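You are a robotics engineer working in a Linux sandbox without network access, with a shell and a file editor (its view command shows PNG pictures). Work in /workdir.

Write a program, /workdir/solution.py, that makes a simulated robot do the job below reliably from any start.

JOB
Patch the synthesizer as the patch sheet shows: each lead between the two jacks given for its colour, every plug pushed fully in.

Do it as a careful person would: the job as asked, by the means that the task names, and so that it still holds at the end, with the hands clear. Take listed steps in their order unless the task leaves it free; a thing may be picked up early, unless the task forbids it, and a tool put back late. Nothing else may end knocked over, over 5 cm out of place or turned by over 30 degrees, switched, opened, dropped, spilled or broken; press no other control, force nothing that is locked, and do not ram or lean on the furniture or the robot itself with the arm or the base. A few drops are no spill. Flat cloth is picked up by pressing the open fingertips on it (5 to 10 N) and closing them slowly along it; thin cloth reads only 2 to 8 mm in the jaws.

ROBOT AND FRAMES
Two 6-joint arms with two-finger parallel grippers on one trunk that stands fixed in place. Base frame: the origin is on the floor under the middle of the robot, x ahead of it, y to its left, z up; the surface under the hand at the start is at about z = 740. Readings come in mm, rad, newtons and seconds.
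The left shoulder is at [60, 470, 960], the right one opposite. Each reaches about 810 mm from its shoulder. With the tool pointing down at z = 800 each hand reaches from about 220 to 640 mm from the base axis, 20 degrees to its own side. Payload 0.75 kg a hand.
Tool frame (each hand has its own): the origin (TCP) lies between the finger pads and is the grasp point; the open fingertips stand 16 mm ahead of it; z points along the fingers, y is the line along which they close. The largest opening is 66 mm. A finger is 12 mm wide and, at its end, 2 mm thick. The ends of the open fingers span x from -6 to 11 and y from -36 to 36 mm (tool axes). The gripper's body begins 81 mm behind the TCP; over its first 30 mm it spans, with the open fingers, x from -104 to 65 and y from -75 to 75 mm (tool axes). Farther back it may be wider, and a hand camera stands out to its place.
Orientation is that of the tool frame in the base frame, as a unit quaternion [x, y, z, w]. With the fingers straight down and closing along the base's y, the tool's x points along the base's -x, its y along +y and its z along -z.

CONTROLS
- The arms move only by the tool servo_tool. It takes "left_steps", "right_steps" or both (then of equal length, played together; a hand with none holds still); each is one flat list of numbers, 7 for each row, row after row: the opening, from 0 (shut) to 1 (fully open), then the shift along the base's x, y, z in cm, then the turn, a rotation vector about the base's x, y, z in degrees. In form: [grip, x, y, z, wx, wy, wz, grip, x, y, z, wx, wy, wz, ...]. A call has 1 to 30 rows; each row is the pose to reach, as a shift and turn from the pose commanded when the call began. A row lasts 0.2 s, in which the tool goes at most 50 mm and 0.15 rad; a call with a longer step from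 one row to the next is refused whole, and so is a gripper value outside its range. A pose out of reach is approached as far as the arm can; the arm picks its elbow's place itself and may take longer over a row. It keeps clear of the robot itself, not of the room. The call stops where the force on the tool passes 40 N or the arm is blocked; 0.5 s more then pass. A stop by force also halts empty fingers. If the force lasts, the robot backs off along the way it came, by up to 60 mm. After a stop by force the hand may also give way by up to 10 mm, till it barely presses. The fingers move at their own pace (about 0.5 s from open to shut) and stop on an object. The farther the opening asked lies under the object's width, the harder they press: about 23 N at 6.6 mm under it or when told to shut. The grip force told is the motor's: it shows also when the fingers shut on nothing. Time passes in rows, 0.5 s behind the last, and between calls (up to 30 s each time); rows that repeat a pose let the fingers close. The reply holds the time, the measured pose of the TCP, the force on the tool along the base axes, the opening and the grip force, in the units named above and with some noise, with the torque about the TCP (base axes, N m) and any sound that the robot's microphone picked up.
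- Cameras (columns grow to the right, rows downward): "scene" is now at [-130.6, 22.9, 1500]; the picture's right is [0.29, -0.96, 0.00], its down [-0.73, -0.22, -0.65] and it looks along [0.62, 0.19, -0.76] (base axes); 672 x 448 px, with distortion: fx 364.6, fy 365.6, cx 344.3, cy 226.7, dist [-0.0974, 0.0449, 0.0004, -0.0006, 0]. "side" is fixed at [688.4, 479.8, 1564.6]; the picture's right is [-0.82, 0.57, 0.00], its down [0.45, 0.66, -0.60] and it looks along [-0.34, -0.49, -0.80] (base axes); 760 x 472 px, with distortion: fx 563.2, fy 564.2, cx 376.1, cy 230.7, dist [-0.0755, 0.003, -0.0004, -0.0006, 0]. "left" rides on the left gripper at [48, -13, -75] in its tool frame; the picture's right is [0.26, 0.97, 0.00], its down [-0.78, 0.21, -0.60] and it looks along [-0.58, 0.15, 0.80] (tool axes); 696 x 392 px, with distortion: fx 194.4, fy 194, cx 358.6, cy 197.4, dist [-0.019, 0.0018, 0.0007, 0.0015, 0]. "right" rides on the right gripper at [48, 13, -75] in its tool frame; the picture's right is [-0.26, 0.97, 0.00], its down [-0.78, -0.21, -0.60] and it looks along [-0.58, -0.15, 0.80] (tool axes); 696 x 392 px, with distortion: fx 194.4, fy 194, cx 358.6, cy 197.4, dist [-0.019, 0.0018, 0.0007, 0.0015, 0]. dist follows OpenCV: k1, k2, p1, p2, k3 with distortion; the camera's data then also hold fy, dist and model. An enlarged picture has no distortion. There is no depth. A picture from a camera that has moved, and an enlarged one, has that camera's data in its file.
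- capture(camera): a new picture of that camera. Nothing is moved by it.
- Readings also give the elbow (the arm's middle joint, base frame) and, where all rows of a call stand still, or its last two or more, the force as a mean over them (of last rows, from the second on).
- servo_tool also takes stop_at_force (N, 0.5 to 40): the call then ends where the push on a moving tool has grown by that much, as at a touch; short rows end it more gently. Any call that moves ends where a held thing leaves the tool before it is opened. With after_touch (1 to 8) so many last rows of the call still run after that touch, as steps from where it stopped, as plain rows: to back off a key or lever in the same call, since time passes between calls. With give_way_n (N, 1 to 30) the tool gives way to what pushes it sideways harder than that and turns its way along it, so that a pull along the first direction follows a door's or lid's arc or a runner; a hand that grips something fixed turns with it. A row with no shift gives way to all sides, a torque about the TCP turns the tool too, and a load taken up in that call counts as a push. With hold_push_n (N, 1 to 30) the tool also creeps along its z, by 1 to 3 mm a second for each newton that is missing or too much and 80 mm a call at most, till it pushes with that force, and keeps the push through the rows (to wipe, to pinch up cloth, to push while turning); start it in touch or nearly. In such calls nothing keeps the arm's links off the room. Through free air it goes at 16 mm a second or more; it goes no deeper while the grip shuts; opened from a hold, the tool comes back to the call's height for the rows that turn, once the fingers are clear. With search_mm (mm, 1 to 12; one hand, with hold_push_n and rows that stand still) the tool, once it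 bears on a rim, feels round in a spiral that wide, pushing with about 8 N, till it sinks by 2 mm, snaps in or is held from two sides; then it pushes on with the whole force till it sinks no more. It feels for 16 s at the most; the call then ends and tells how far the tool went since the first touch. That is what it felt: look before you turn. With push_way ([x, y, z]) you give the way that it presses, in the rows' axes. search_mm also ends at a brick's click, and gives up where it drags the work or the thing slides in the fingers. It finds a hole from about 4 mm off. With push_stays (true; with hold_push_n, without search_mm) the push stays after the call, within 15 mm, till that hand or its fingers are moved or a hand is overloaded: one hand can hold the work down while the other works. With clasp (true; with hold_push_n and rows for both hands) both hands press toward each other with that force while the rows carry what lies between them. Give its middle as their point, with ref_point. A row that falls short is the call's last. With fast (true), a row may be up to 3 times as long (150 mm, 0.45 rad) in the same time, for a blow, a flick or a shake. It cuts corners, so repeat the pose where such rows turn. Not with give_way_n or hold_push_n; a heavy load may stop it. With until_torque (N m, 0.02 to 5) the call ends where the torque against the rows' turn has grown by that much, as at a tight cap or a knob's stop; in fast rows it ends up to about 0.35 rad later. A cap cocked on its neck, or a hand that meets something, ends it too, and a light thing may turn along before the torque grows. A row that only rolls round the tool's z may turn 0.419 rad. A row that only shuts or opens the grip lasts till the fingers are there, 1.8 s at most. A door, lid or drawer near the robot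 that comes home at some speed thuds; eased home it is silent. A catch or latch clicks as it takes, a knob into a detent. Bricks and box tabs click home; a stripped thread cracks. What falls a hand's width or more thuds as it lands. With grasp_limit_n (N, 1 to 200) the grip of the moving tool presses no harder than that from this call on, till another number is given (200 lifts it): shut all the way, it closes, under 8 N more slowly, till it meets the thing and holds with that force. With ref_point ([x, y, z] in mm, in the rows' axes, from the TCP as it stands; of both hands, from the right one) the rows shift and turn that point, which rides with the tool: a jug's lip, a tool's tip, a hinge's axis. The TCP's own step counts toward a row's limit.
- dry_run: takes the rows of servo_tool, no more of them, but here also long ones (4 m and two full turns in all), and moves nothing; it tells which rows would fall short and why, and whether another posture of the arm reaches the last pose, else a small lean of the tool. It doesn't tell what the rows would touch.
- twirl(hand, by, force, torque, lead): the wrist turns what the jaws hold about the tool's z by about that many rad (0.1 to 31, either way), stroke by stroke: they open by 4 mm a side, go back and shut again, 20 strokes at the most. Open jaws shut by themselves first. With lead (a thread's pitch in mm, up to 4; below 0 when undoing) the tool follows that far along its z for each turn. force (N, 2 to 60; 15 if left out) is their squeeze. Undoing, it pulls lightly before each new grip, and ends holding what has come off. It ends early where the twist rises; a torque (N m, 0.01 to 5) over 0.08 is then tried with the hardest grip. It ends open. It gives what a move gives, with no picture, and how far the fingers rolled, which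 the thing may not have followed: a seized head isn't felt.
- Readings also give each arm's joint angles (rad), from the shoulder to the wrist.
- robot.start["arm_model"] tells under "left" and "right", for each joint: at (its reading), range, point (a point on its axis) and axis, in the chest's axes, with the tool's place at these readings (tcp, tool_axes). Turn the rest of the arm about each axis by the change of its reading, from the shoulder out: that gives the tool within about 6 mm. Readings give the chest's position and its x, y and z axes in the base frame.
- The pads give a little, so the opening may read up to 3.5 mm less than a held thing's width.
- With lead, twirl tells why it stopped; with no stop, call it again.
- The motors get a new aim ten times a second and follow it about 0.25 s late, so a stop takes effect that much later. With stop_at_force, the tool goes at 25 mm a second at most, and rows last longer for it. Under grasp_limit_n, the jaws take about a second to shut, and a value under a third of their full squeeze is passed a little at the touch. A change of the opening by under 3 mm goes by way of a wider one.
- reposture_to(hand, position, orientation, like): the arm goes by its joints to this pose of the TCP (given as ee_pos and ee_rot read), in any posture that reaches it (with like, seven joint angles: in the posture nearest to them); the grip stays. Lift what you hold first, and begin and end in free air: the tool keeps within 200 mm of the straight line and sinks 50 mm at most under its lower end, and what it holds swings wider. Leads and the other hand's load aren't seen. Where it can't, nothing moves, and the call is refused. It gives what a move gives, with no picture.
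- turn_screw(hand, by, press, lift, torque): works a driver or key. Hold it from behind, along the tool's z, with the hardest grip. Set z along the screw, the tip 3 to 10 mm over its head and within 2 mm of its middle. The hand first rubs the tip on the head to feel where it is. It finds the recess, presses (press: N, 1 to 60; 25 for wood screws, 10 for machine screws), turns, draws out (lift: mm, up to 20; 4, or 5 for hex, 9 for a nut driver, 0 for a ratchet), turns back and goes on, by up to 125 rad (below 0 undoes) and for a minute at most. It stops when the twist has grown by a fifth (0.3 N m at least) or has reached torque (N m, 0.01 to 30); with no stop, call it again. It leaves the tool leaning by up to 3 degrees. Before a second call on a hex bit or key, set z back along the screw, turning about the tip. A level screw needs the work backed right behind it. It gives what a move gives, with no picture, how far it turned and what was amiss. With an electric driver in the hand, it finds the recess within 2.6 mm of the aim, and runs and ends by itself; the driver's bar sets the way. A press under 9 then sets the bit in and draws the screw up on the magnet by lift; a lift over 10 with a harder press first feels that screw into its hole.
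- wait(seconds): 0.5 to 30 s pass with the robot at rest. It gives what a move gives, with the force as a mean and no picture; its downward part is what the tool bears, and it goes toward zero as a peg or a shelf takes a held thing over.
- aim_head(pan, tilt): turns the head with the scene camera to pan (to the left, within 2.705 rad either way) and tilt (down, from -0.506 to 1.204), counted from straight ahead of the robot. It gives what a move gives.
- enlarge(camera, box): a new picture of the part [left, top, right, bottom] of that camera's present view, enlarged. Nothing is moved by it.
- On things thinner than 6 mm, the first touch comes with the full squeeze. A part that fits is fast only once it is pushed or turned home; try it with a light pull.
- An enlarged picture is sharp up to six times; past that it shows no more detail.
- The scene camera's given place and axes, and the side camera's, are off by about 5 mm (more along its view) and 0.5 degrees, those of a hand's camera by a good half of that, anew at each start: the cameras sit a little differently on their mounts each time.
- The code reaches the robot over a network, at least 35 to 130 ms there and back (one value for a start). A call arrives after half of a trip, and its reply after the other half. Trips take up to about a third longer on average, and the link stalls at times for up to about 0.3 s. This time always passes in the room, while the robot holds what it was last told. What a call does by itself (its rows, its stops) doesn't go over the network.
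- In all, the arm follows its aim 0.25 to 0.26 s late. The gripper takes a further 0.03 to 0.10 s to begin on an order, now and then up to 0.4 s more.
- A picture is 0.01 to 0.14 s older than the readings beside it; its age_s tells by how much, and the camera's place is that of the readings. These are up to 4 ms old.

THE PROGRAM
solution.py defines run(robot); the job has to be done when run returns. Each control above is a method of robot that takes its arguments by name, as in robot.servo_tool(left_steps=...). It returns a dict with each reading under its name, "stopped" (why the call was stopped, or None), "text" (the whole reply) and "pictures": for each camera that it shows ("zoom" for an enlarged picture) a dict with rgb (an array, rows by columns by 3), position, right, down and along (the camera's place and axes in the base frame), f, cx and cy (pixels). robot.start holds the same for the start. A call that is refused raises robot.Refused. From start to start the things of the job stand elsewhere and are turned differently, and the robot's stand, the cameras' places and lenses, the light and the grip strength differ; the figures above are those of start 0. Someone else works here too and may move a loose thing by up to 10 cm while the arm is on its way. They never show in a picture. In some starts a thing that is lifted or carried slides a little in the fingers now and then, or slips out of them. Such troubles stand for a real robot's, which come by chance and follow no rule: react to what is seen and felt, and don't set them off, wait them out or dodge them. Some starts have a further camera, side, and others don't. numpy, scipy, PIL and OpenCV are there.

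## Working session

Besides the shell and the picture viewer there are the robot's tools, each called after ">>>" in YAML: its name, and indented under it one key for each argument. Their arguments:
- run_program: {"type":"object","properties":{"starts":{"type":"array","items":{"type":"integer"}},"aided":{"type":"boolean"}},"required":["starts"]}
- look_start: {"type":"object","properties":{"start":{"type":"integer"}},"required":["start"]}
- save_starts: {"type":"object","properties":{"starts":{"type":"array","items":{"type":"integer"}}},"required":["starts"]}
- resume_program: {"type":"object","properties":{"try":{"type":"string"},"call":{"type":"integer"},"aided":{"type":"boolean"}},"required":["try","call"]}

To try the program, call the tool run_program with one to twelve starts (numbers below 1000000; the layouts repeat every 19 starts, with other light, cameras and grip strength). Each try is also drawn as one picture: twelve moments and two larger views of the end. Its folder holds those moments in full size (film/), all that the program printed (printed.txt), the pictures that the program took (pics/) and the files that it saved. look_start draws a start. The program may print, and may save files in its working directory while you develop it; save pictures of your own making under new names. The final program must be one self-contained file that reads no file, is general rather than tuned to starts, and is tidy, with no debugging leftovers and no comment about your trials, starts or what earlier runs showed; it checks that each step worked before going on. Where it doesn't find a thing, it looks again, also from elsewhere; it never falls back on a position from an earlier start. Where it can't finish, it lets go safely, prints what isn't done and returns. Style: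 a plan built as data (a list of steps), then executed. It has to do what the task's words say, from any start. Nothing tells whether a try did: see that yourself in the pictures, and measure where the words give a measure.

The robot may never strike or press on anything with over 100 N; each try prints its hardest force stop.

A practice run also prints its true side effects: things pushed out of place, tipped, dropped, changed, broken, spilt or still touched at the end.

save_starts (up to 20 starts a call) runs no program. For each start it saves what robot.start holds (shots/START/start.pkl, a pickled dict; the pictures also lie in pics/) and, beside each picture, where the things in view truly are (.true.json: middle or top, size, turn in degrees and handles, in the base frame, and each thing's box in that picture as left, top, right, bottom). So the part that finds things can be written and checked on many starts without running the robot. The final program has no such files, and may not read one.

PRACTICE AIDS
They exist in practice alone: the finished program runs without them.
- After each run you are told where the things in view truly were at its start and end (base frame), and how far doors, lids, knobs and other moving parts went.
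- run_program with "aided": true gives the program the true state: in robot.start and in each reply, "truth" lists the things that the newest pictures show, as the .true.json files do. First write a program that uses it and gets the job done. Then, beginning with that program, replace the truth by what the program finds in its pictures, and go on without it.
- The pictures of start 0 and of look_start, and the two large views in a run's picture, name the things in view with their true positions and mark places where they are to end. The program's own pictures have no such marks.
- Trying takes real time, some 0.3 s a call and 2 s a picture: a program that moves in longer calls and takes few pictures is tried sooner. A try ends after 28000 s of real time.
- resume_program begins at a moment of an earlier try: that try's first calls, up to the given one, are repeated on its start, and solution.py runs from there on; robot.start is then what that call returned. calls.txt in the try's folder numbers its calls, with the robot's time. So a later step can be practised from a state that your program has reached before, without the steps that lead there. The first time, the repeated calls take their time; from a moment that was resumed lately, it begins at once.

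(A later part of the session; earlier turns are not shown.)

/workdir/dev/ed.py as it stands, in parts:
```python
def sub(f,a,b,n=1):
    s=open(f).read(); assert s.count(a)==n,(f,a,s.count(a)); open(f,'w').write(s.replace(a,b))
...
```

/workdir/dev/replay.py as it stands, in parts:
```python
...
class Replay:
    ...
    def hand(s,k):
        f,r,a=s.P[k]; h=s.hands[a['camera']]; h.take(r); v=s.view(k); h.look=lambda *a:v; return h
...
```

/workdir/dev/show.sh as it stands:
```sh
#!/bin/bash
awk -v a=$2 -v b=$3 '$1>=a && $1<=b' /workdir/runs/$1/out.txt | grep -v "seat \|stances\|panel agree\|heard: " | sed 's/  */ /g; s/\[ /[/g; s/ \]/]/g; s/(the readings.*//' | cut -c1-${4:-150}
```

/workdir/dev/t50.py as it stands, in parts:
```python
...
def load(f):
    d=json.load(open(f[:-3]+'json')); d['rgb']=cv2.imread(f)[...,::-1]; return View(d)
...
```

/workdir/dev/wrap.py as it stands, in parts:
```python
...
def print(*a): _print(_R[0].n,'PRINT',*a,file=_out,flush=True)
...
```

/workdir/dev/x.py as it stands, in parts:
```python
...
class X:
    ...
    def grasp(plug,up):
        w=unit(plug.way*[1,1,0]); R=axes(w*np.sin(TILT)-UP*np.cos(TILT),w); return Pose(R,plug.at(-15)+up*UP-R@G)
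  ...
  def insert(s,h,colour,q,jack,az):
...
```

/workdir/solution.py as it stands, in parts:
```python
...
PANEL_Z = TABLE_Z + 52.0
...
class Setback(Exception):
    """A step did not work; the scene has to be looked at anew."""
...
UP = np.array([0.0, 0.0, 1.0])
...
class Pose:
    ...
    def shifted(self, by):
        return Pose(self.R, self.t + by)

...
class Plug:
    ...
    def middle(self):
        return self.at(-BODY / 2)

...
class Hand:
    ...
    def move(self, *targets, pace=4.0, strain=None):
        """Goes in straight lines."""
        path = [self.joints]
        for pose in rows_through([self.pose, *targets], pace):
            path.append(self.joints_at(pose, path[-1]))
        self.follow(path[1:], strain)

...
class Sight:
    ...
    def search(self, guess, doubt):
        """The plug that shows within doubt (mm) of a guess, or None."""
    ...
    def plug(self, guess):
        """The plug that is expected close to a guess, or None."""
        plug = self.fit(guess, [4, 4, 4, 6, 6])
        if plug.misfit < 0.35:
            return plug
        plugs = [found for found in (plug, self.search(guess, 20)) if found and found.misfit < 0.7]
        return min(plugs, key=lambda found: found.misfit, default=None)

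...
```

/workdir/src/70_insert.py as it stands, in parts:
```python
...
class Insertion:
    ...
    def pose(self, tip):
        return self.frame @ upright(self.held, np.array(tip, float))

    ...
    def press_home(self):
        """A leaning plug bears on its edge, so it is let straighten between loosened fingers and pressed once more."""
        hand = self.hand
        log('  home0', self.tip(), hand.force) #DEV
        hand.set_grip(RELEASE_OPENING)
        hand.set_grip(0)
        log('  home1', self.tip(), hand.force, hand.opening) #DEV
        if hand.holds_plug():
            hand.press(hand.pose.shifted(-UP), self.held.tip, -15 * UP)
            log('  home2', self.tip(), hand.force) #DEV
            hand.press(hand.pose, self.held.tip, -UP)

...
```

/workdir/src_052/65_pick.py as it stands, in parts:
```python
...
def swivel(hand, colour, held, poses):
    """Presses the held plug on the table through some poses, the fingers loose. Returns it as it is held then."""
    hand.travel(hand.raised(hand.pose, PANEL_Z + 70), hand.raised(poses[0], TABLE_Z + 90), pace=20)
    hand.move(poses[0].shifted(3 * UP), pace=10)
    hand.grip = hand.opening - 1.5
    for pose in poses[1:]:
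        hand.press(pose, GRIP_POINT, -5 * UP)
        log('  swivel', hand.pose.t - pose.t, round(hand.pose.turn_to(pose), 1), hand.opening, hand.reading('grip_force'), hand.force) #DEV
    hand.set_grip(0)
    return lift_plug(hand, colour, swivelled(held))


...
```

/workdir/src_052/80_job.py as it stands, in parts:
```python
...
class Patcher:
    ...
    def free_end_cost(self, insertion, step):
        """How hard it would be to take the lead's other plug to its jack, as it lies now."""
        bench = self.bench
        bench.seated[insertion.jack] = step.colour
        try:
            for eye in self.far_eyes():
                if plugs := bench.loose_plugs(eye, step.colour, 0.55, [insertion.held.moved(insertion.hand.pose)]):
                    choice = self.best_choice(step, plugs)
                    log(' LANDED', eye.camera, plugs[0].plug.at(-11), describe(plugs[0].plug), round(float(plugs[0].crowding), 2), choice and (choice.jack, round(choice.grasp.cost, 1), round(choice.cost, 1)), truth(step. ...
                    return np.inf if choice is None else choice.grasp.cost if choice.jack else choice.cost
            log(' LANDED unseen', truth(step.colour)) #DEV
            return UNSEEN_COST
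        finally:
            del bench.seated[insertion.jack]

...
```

View /workdir/v/m.png

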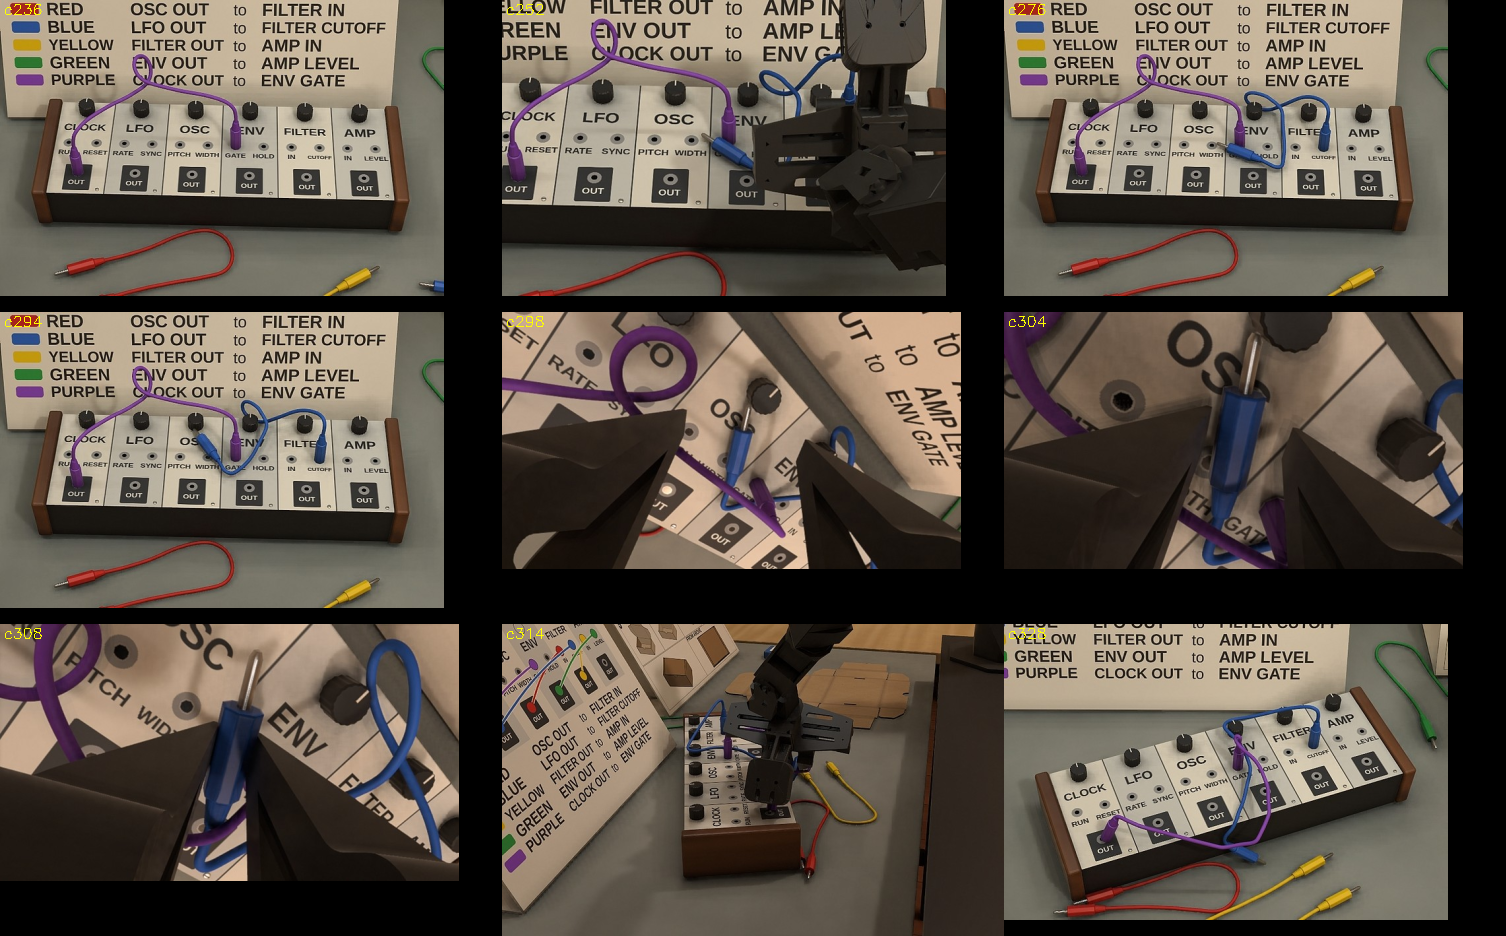

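```bash
cd /workdir && python3 - <<'E'
import glob,re
n=0
for f in sorted(glob.glob('runs/0[2-6]*/out.txt')):
    L=open(f).read().split('\n')
    for i,l in enumerate(L):
        if 'LANDED' in l:
            n+=1
            zs=[int(m.split()[-1]) for m in re.findall(r'T\[([^\]]*)\]',l)]
            if zs and min(zs)>785:
                nxt=next((x for x in L[i+1:] if 'LANDED' in x or ' choice' in x),'')
                print(f[5:-8],re.sub(' +',' ',l)[:125],'=>', 'again' if 'LANDED' in nxt else re.sub(r' +',' ',re.sub(r'\[.*?\]','',nxt))[:60])
print(n)
E
dev/show.sh 060_start231 192 226 | grep -v "search\|cand"
```

```text
060_start233 252 LANDED scene [456.2 -8.4 801.3] h42d12 0.1 ('LFO OUT', 2.0, 8.8) T[466 -5 797]h-130d0 T[468 -90 839]h94d88 => 278 choice right h64d1 RAKE 2.0 None
299
198 STEP Step(colour='red', jacks=('OSC OUT', 'FILTER IN'), ends=1) real 444 robot 287.4 at 04:54:43
200 eye scene [0.38, 0.37] truth T[342 -3 746]h57d0 T[357 -9 746]h69d0
200 choice right [336.4 -0.1 748.3] h52d8 tilt 30 [0.8 -0.6 0.] 2.6 FILTER IN
203 found [-3.3 -1.7 -1.5] h57d-4 0.16
203 regrasp True h58d0 25 [0.8 -0.5 -0.2] 8.0 15
203 PRINT Setback: the right hand can't reach
203 SETBACK the right hand can't reach T[342 -3 746]h57d0 T[357 -9 746]h69d0
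213 STEP Step(colour='red', jacks=('OSC OUT', 'FILTER IN'), ends=1) real 481 robot 318.4 at 04:55:21
215 eye scene [0.38, 0.38] truth T[342 -3 746]h57d0 T[357 -9 746]h69d0
215 choice left [350.9 -6.1 747.7] h61d13 tilt 30 [0.9 -0.4 0.3] 2.8 OSC OUT
217 found [-4.8 -0.9 -2.8] h67d4 0.14
217 regrasp True h65d0 -5 [0.9 -0.4 0.] 9.7 26
219 found [0.6 -2.6 0.3] h68d1 0.21
221 back 20 miss [0.8 2.1 -3.3] tilt 1.2 -0.3 fit 0.16 F [-4. 6.1 1.5] z 742.2
223 back 0 miss [-2.3 -0.5 0.8] tilt 0.2 -0.7 fit 0.16 F [-4.8 12. 8.1] z 745.9
224 servo_tool ['stopped in row 1 (left hand): the force on the tool passed its limit at 40 N 
224 PRINT Setback: stopped in row 1 (left hand): the force on the tool passed its limit at 40 N 
224 SETBACK stopped in row 1 (left hand): the force on the tool passed its limit at 40 N 
```

```bash
cd /workdir && cat src/60_grasp.py
```

```text
# ---------------------------------------------------------------- choosing grasps and stances

Grasp = namedtuple("Grasp", "cost held side")
Stance = namedtuple("Stance", "cost facing")
Raking = namedtuple("Raking", "cost over start end")

ACROSS = np.array([0.0, 1.0, 0.0])
TOWARD_CAMERA = unit([0.45, 0.0, -0.89])
HOVER = np.array([-10.0, 0.0, 24.0])
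FINGERTIPS = np.array([2.7, 0.0, 16.0])
GRIP_POINT, GRIP_ALONG = np.array([1.0, 0.0, 11.8]), 15.0

# A held plug's tilt from the tool's x toward its z, in degrees. Near the usual one the hand can plug it in while its
# camera sees the jack. From farther off it can be swivelled there; held the other way round, it can only be moved.
USUAL_TILT = 35
PLUGGING_TILTS = (35, 30, 40, 45, 25)
SWIVELLING_TILTS = (*PLUGGING_TILTS, 15, 5, -5, -15, -25, 55, 65)
MOVING_TILTS = (*SWIVELLING_TILTS, 180, 195, 210)


def held_plug(tilt=USUAL_TILT, roll=0):
    """A plug in the tool's axes, as deep between the fingertips as a table allows them when they roll round it."""
    way = np.array([np.cos(np.radians(tilt)), 0, np.sin(np.radians(tilt))])
    up = np.sign(way[0]) * np.array([way[2], 0, -way[0]])
    depth = min((corner - GRIP_POINT) @ up for corner in FINGER_EDGES[2]) + PLUG_HALF
    return Plug(GRIP_POINT + (depth - max(abs(roll) / 6, 1.5 * (tilt < 20))) * up + GRIP_ALONG * way, way)


def tilt_of(held):
    return np.degrees(np.arctan2(held.way[2], held.way[0]))


def fit_for_plugging(held, leeway=21):
    return abs(tilt_of(held) - USUAL_TILT) < leeway


def swivelled(held):
    """How a plug is about to be held once it has been swivelled."""
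    return held_plug(np.clip(tilt_of(held), 23, 38))


def grasp_pose(held, side, plug, back=0.0):
    """The tool's pose with a plug where it is to be held, closing along side; or so far back from there."""
    R = axes(plug.way, side) @ axes(held.way, ACROSS).T
    return Pose(R, plug.middle + R @ (back * TOWARD_CAMERA - held.middle))


def level_side(held, plug):
    return np.sign(held.way[0]) * unit(np.cross(plug.way - [1e-3, 0, 0], UP))


def level_pose(held, plug):
    return grasp_pose(held, level_side(held, plug), plug)


def awkwardness(hand, bench, poses, opening):
    """A cost for going to the last of these poses through the others; infinite where the hand can't."""
    ease = np.inf
    for pose in poses[::-1]:
        ease = min(ease, hand.chain.ease(pose))
        if ease < 0.7:
            return np.inf
    clearance = min(bench.clearance(hand, pose, opening) for pose in poses)
    return 3 / ease ** 2 + max(10 - clearance, 0) ** 2 / 25 if clearance > 0 else np.inf


def best_grasp(hand, bench, plug, tilts, rolls=None, near=None):
    """The easiest grasp of a plug, if need be one that is turned little from the pose near; or None."""
    flat = plug.way[2] > -0.2
    best = Grasp(np.inf, None, None)
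    for tilt, roll in product(tilts, rolls or sorted(range(-18, 19, 6) if flat else range(-165, 181, 15), key=abs)):
        held = held_plug(tilt, roll * flat)
        side = rotation(np.radians(roll) * plug.way) @ level_side(held, plug)
        poses = [grasp_pose(held, side, plug, back) for back in (60, 25, 0)]
        unusual = abs(tilt - USUAL_TILT)
        cost = min((unusual / 6.5) ** 2, 6 + unusual / 30) + (side[2] / (0.12 if flat else 0.5)) ** 2
        cost += near.turn_to(poses[0]) / 20 if near else 0
        if cost < best.cost and poses[0].R[2, 2] < -0.3:
            cost += awkwardness(hand, bench, poses, PICK_OPENING)
            best = min(best, Grasp(cost, held, side), key=lambda grasp: grasp.cost)
    return best if best.held else None


def best_raking(hand, bench, plug):
    """The easiest way to set the shut fingertips behind a plug and draw it away from the synthesizer; or None."""
    away, rakings = unit(bench.outward(plug.middle)), []
    for behind, lean, sense in product((8, 5, 2), (0, 0.3, 0.55, 0.7), (1, -1)):
        R = axes(-UP - lean * away, sense * np.cross(UP, away))
        start = Pose(R, plug.middle - behind * away - 3 * UP - R @ FINGERTIPS)
        poses = [start.shifted(40 * UP + 15 * away), start, start.shifted(50 * away)]
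        rakings.append(Raking(8 - behind + awkwardness(hand, bench, poses, 0), *poses))
    best = min(rakings, key=lambda raking: raking.cost)
    return best if best.cost < np.inf else None


def upright(held, tip):
    """The tool's pose, facing along x, with its plug pointing down and the plug's tip at a place."""
    R = axes(-UP, [1, 0, 0]) @ axes(held.way, UP).T
    return Pose(R, tip - R @ held.tip)


def jack_axes(jack, facing):
    return Pose(rotation(facing * UP), JACKS[jack])


def best_stance(hand, bench, held, colour, jack):
    """The easiest way to face a jack with a held plug, as an angle in the panel's axes; or None."""
    held, stances = held if fit_for_plugging(held) else swivelled(held), []
    for aside in range(-70, 71, 5):
        frame = bench.panel @ jack_axes(jack, np.radians(90 + aside))
        poses = [frame @ upright(held, tip) for tip in (HOVER, -PIN * UP)]
        cost = (aside / 35) ** 2 + awkwardness(hand, bench, poses, RELEASE_OPENING)
        if cost < np.inf:
            cost += bench.tangle(poses[-1], {**bench.seated, jack: colour})
        stances.append(Stance(cost, np.radians(90 + aside)))
    return min(stances) if min(stances).cost < np.inf else None


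def laying_start(pose, held):
    """Where a hanging lead has to begin, so that it is laid out behind its plug on the way to a pose."""
    return pose.shifted(-150 * pose.R @ held.way + 285 * UP)


def best_place(bench, anchor, cost_of):
    """The best place for a plug to lie, by what its lead would come to lie on and by a further cost; or None.

    anchor is where the lead's other end is plugged in, if it is.
    """
    places = []
    for x, y, angle in product(range(-350, 351, 50), range(-210, -119, 30), np.radians(range(0, 360, 30))):
        plug = Plug([x, y, TABLE_Z + PLUG_HALF - PANEL_Z], heading(angle)).moved(bench.panel)
        cost = 40 * bench.litter(plug.middle, 35) + 15 * bench.litter(plug.at(-110), 60)
        if anchor is None:
            cost += max(y + 140, y - 220 * np.sin(angle) + 140, 0) / 15
            cost += max(bench.edge + 115 - plug.at([0, -220])[:, 0].min(), 0) ** 2 / 200
        else:
            away = (plug.shoulder - anchor) * [1, 1, 0]
            cost += ((np.linalg.norm(away) - 135) / 20) ** 2 + (angle_between(away, plug.way) / 25) ** 2
        places.append((cost, plug))
    best = (np.inf, None)
    for cost, plug in sorted(places, key=lambda place: place[0]):
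        if cost < best[0]:
            best = min(best, (cost + cost_of(plug), plug), key=lambda place: place[0])
    log('  place cost', round(best[0], 1), best[1] and (best[1].middle, describe(best[1]))) #DEV
    return best[1]


def best_swivelling(hand, bench, held, anchor):
    """The poses through which the hand leans back, as far as it can, with a held plug flat on the table; or None."""
    first, last = (tilt_of(held), 40) if tilt_of(held) < USUAL_TILT else (30, 30)
    helds = [held_plug(tilt) for tilt in np.linspace(first, last, int((last - first) / 14) + 2)]

    def cost_of(plug):
        poses = [level_pose(helds[end], plug).shifted(rise * UP) for end, rise in product((0, -1), (80, 3))]
        return awkwardness(hand, bench, poses, RELEASE_OPENING)

    place = best_place(bench, anchor, cost_of)
    return place and [level_pose(each, place) for each in helds]


def best_laying(hand, bench, held, anchor, takers):
    """The pose in which to lay a held plug down so that one of the takers can grasp it for plugging, or None.

    The plug of an anchored lead is leant on its pin, and may fall flat.
    """
    def resting(plug):
        return plug if anchor is None else Plug(plug.shoulder + 6 * UP, plug.way - 0.7 * UP)

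    def regrasping(plug):
        grasps = [best_grasp(taker, bench, plug, [35, 25, 5, -15], [0]) for taker in takers]
        return min([grasp.cost for grasp in grasps if grasp] + [20])

    def cost_of(plug):
        pose = level_pose(held, resting(plug))
        cost = awkwardness(hand, bench, [pose.shifted(80 * UP), pose.shifted(6 * UP)], PICK_OPENING)
        return cost + regrasping(plug) + regrasping(resting(plug)) if cost < np.inf else cost

    place = best_place(bench, anchor, cost_of)
    return place and level_pose(held, resting(place)).shifted(3 * UP)
```

```bash
cd /workdir && grep -h " swivel \[" runs/0[2-6]*/out.txt | sed 's/  */ /g' | cut -c1-70 | awk '{printf "%s | ", $0} NR%2==0{print ""}' | tail -32; echo; python3 - <<'E'
import glob,re,numpy as np
D=[]
for f in sorted(glob.glob('runs/060*/out.txt')):
    cur={}
    for l in open(f):
        m=re.match(r'(\d+)\s+home(\d) (.*)',l)
        if m:
            v=[float(x) for x in re.findall(r'-?\d+\.?\d*(?:e[-+]\d+)?',m[3])]; cur[int(m[2])]=v
            if m[2]=='1' and abs(v[-1]-9.5)>1: print(f,l.strip())
            if m[2]=='2': D.append([cur[2][2]-cur[0][2],np.hypot(cur[2][0]-cur[0][0],cur[2][1]-cur[0][1]),cur[2][5],np.hypot(*cur[1][3:5]),cur[1][6]])
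D=np.array(D); print(len(D)); print(np.percentile(D,[0,10,50,90,100],axis=0).round(1))
import pickle,collections
for f in sorted(glob.glob('runs/060*/log.pkl')+glob.glob('runs/051*/log.pkl')):
    L=pickle.load(open(f,'rb')); print(f[5:17],dict(collections.Counter((t['centre'][2],*t['foot_top_z']) for t in L[-1][3]['truth'] if t['name'].endswith('plug') and t['centre'][2]>790)))
E
```

```text
20 swivel [-0.6 -0.2 0.8] 0.4 9.9 10.8 [-0.3 0.5 15.7] | 21 swivel [ 0.5 -0.1 1.4] 0.2 10.0 10.5 [4. 5.3 4.6] | 
22 swivel [ 1.3 -0.2 2.1] 0.4 10.0 11.1 [3.3 3.5 1.9] | 23 swivel [0.7 1.1 2.7] 0.6 10.0 12.3 [ 2.1 2.2 10.9] | 
49 swivel [-0.4 -0.5 1. ] 0.4 10.4 9.9 [-7.5 -4.9 12.4] | 50 swivel [-1.2 -0.3 0.2] 0.3 10.5 9.8 [-4.8 -4. 6.6] | 
51 swivel [-1.5 -0. -0.4] 0.4 10.5 9.4 [-6.1 -4.3 8.7] | 52 swivel [-2.1 0.2 -0.6] 0.4 10.5 10.3 [-5.3 -4.2 8.5] | 
53 swivel [-2.1 -0. -1.1] 0.6 10.5 9.7 [-4.8 -3.4 9.6] | 82 swivel [-1. -0. 0.9] 0.2 9.9 11.6 [-3.3 -4.8 10.6] | 
83 swivel [-0.2 0.5 1.2] 0.3 10.0 11.9 [1.7 4.9 4.4] | 84 swivel [0.6 0.3 1.5] 0.3 10.0 11.5 [4.6 4.3 2.2] | 
85 swivel [1.1 0.1 2.3] 0.4 10.0 11.6 [4.2 4.2 1.8] | 86 swivel [1.2 1. 2.7] 0.5 10.0 11.4 [ 0.4 -1.2 9.4] | 
118 swivel [-0.3 -1.4 0.7] 0.2 10.2 8.8 [-3.1 -3.9 11.1] | 119 swivel [-0.8 -0.7 -0.1] 0.3 10.2 9.4 [-6. -5.9 10.8] | 
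120 swivel [-1.5 -0.3 -0.3] 0.3 10.2 9.7 [-5.3 -5.3 9.4] | 20 swivel [-0.3 -0.2 2. ] 0.1 9.6 26.4 [2.1 4.3 5.1] | 
21 swivel [0.5 0.1 2.1] 0.1 9.6 26.2 [4.9 4.1 3.4] | 22 swivel [0.9 0.5 2.3] 0.7 10.4 5.0 [-0.4 -0.8 16. ] | 
23 swivel [2.4 0.4 3. ] 0.3 10.5 5.3 [ 0.1 -3.4 13.5] | 24 swivel [2.5 0.5 3. ] 0.4 10.4 5.3 [ 0.9 -4. 15. ] | 
20 swivel [-1.1 0. 0.8] 0.2 10.1 11.4 [-4.2 -6.6 11.7] | 21 swivel [-0.3 0.2 1.2] 0.2 10.1 11.6 [4.2 5.5 3.3] | 
22 swivel [ 0.7 -0.4 2.5] 0.1 10.1 11.1 [ 2.9 4.2 -0.4] | 23 swivel [0.3 0.8 2.7] 0.5 10.1 11.7 [-0.8 -1.1 10.6] | 
32 swivel [0.1 2. 1.4] 0.2 9.9 12.7 [-5.7 9.8 17.5] | 33 swivel [-1.1 0.1 0.8] 0.1 10.0 13.2 [-2.5 2.5 8.9] | 
34 swivel [-1.5 -0.4 0.1] 0.5 10.0 13.3 [-2.7 1.6 8.7] | 35 swivel [-1.9 -0.2 0.9] 0.1 10.0 13.4 [-2.6 1.6 9.6] | 
36 swivel [-1.5 0.6 0. ] 0.5 10.0 13.5 [-3.9 3.5 8.2] | 240 swivel [1.5 1. 4.2] 0.4 10.3 8.1 [ 1.8 -1.3 5.1] | 
241 swivel [2.4 0.6 3.3] 0.2 10.3 7.9 [-0.6 1.3 5.2] | 579 swivel [0.3 1.8 0. ] 0.4 10.2 10.8 [ 1.9 -3.9 0.3] | 
580 swivel [1.5 1.2 1.6] 0.6 10.2 10.6 [ 1.8 -3.1 1.4] | 581 swivel [0.7 1.8 2.6] 0.3 10.3 10.9 [ 1.8 -2.6 -1.3] | 
594 swivel [-0.9 -1.7 0.1] 0.7 10.2 5.4 [-5.1 -6.5 12. ] | 595 swivel [-0.4 -0.8 -0.5] 0.5 10.1 7.5 [-3.2 -4.8 8.4] | 
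329 swivel [-0.9 -2.6 -0.6] 0.5 9.8 9.1 [-3. -5.3 6.7] | 330 swivel [-1.2 -2.3 -0.3] 0.4 10.1 10.3 [-3. -3.5 6.6] | 
331 swivel [-0.8 -2.5 -0.9] 0.6 10.1 10.1 [-2.3 -5.8 5.4] | 339 swivel [0.4 1. 0.8] 0.3 9.8 10.8 [-3. 5. 11.6] | 
340 swivel [-0.1 0.4 0.7] 0.3 9.8 10.9 [-2.4 3.8 9.8] | 341 swivel [-0.3 -0.6 2.2] 0.3 9.9 11.0 [-3.4 3.2 12.2] | 
342 swivel [-0.4 -1. 2.1] 0.5 10.4 11.2 [-1.2 2.2 11.2] | 312 swivel [25.6 3.9 29.8] 3.1 10.3 7.0 [ 5.8 20. 22.4] | 
358 swivel [-1.1 1. 1.8] 0.5 10.4 10.1 [2.6 1.7 3.6] | 359 swivel [-1.8 1.7 2.6] 0.3 10.4 9.8 [-1.6 -0.6 2.9] | 
360 swivel [-1.4 1.4 0.9] 0.4 10.5 10.6 [-4.2 -3.3 6.4] | 361 swivel [-1.8 0.8 -1.7] 0.2 10.3 10.1 [-2.6 -2.6 5.1] | 
362 swivel [-1.9 0.4 -1.2] 0.2 10.3 10.0 [-3.7 -3.8 6.9] | 363 swivel [-1.9 -0.5 -1.5] 0.5 10.3 10.1 [-3.4 -4.8 5.3] | 

75
[[-6.2  0.1 14.1  0.4  9.1]
 [-2.5  0.2 15.5  1.2  9.3]
 [-0.8  0.6 17.4  3.   9.6]
 [-0.   1.  19.2  6.4  9.8]
 [ 0.3  2.  21.8  7.6  9.9]]
051_start118 {(803.0, 778.0, 828.0): 10}
051_start201 {(803.0, 778.0, 828.0): 10}
051_start205 {(803.0, 778.0, 828.0): 10}
051_start207 {(803.0, 778.0, 828.0): 10}
051_start213 {(803.0, 778.0, 828.0): 10}
051_start216 {(803.0, 778.0, 828.0): 10}
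051_start220 {(803.0, 778.0, 828.0): 10}
051_start221 {(803.0, 778.0, 828.0): 10}
060_start100 {(803.0, 778.0, 828.0): 10}
060_start230 {(803.0, 778.0, 828.0): 10}
060_start231 {(803.0, 778.0, 828.0): 10}
060_start233 {(803.0, 778.0, 828.0): 4}
060_start235 {(803.0, 778.0, 828.0): 10}
060_start236 {(803.0, 778.0, 828.0): 10}
060_start237 {(803.0, 778.0, 828.0): 10}
060_start238 {(803.0, 778.0, 828.0): 10}
```

```bash
cd /workdir && python3 - <<'E'
import sys; sys.path.insert(0,'dev')
from ed import sub
sub('src/65_pick.py','''    hand.move(poses[0].shifted(3 * UP), pace=10)
    hand.grip = hand.opening - 1.5
''','''    hand.move(poses[0].shifted(3 * UP), pace=10)
    log('  swivel0', hand.pose.t - poses[0].t) #DEV
    if np.linalg.norm(hand.pose.t - poses[0].t) > 15:
        raise Setback(f"something keeps the {colour} plug off the table")
    hand.grip = hand.opening - 1.5
''')
sub('src/80_job.py','''        """How hard it would be to take the lead's other plug to its jack, as it lies now."""
''','''        """How hard it would be to take the lead's other plug to its jack, as it lies now.

        It must not lie on the panel, where the fingers would take up other leads with it.
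        """
''')
sub('src/80_job.py','''                    return np.inf if choice is None else choice.grasp.cost if choice.jack else choice.cost
''','''                    if choice is None or choice.plug.middle[2] > PANEL_Z:
                        return np.inf
                    return choice.grasp.cost if choice.jack else choice.cost
''')
sub('src/70_insert.py','''"""A leaning plug bears on its edge, so it is let straighten between loosened fingers and pressed once more."""''','''"""A leaning plug bears on its edge: the fingers open to let it straighten, then press it once more."""''')
E
./build.sh final; python3 dev/names.py; awk 'length>120' solution.py; grep -n "DEV\|log(" solution.py | head; python3 -m py_compile solution.py; cp -r src src_061; cp solution.py src_061/solution_final.txt; grep -h "LANDED" runs/0[2-6]*/out.txt | python3 -c "
import sys,re
z=[float(re.search(r'\[([^\]]*)\]',l)[1].split()[-1]) for l in sys.stdin if 'unseen' not in l]; print(sorted(z)[-8:])"
```

```text
226:    casts = np.log(pixels[:, [0, 2]] / pixels[:, [1]])
287:    darkness = -np.log(np.clip(cv2.GaussianBlur(view.grey, (0, 0), 0.7), 25, 110))
[764.4, 764.7, 764.9, 765.0, 766.2, 768.1, 769.5, 801.3]
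```

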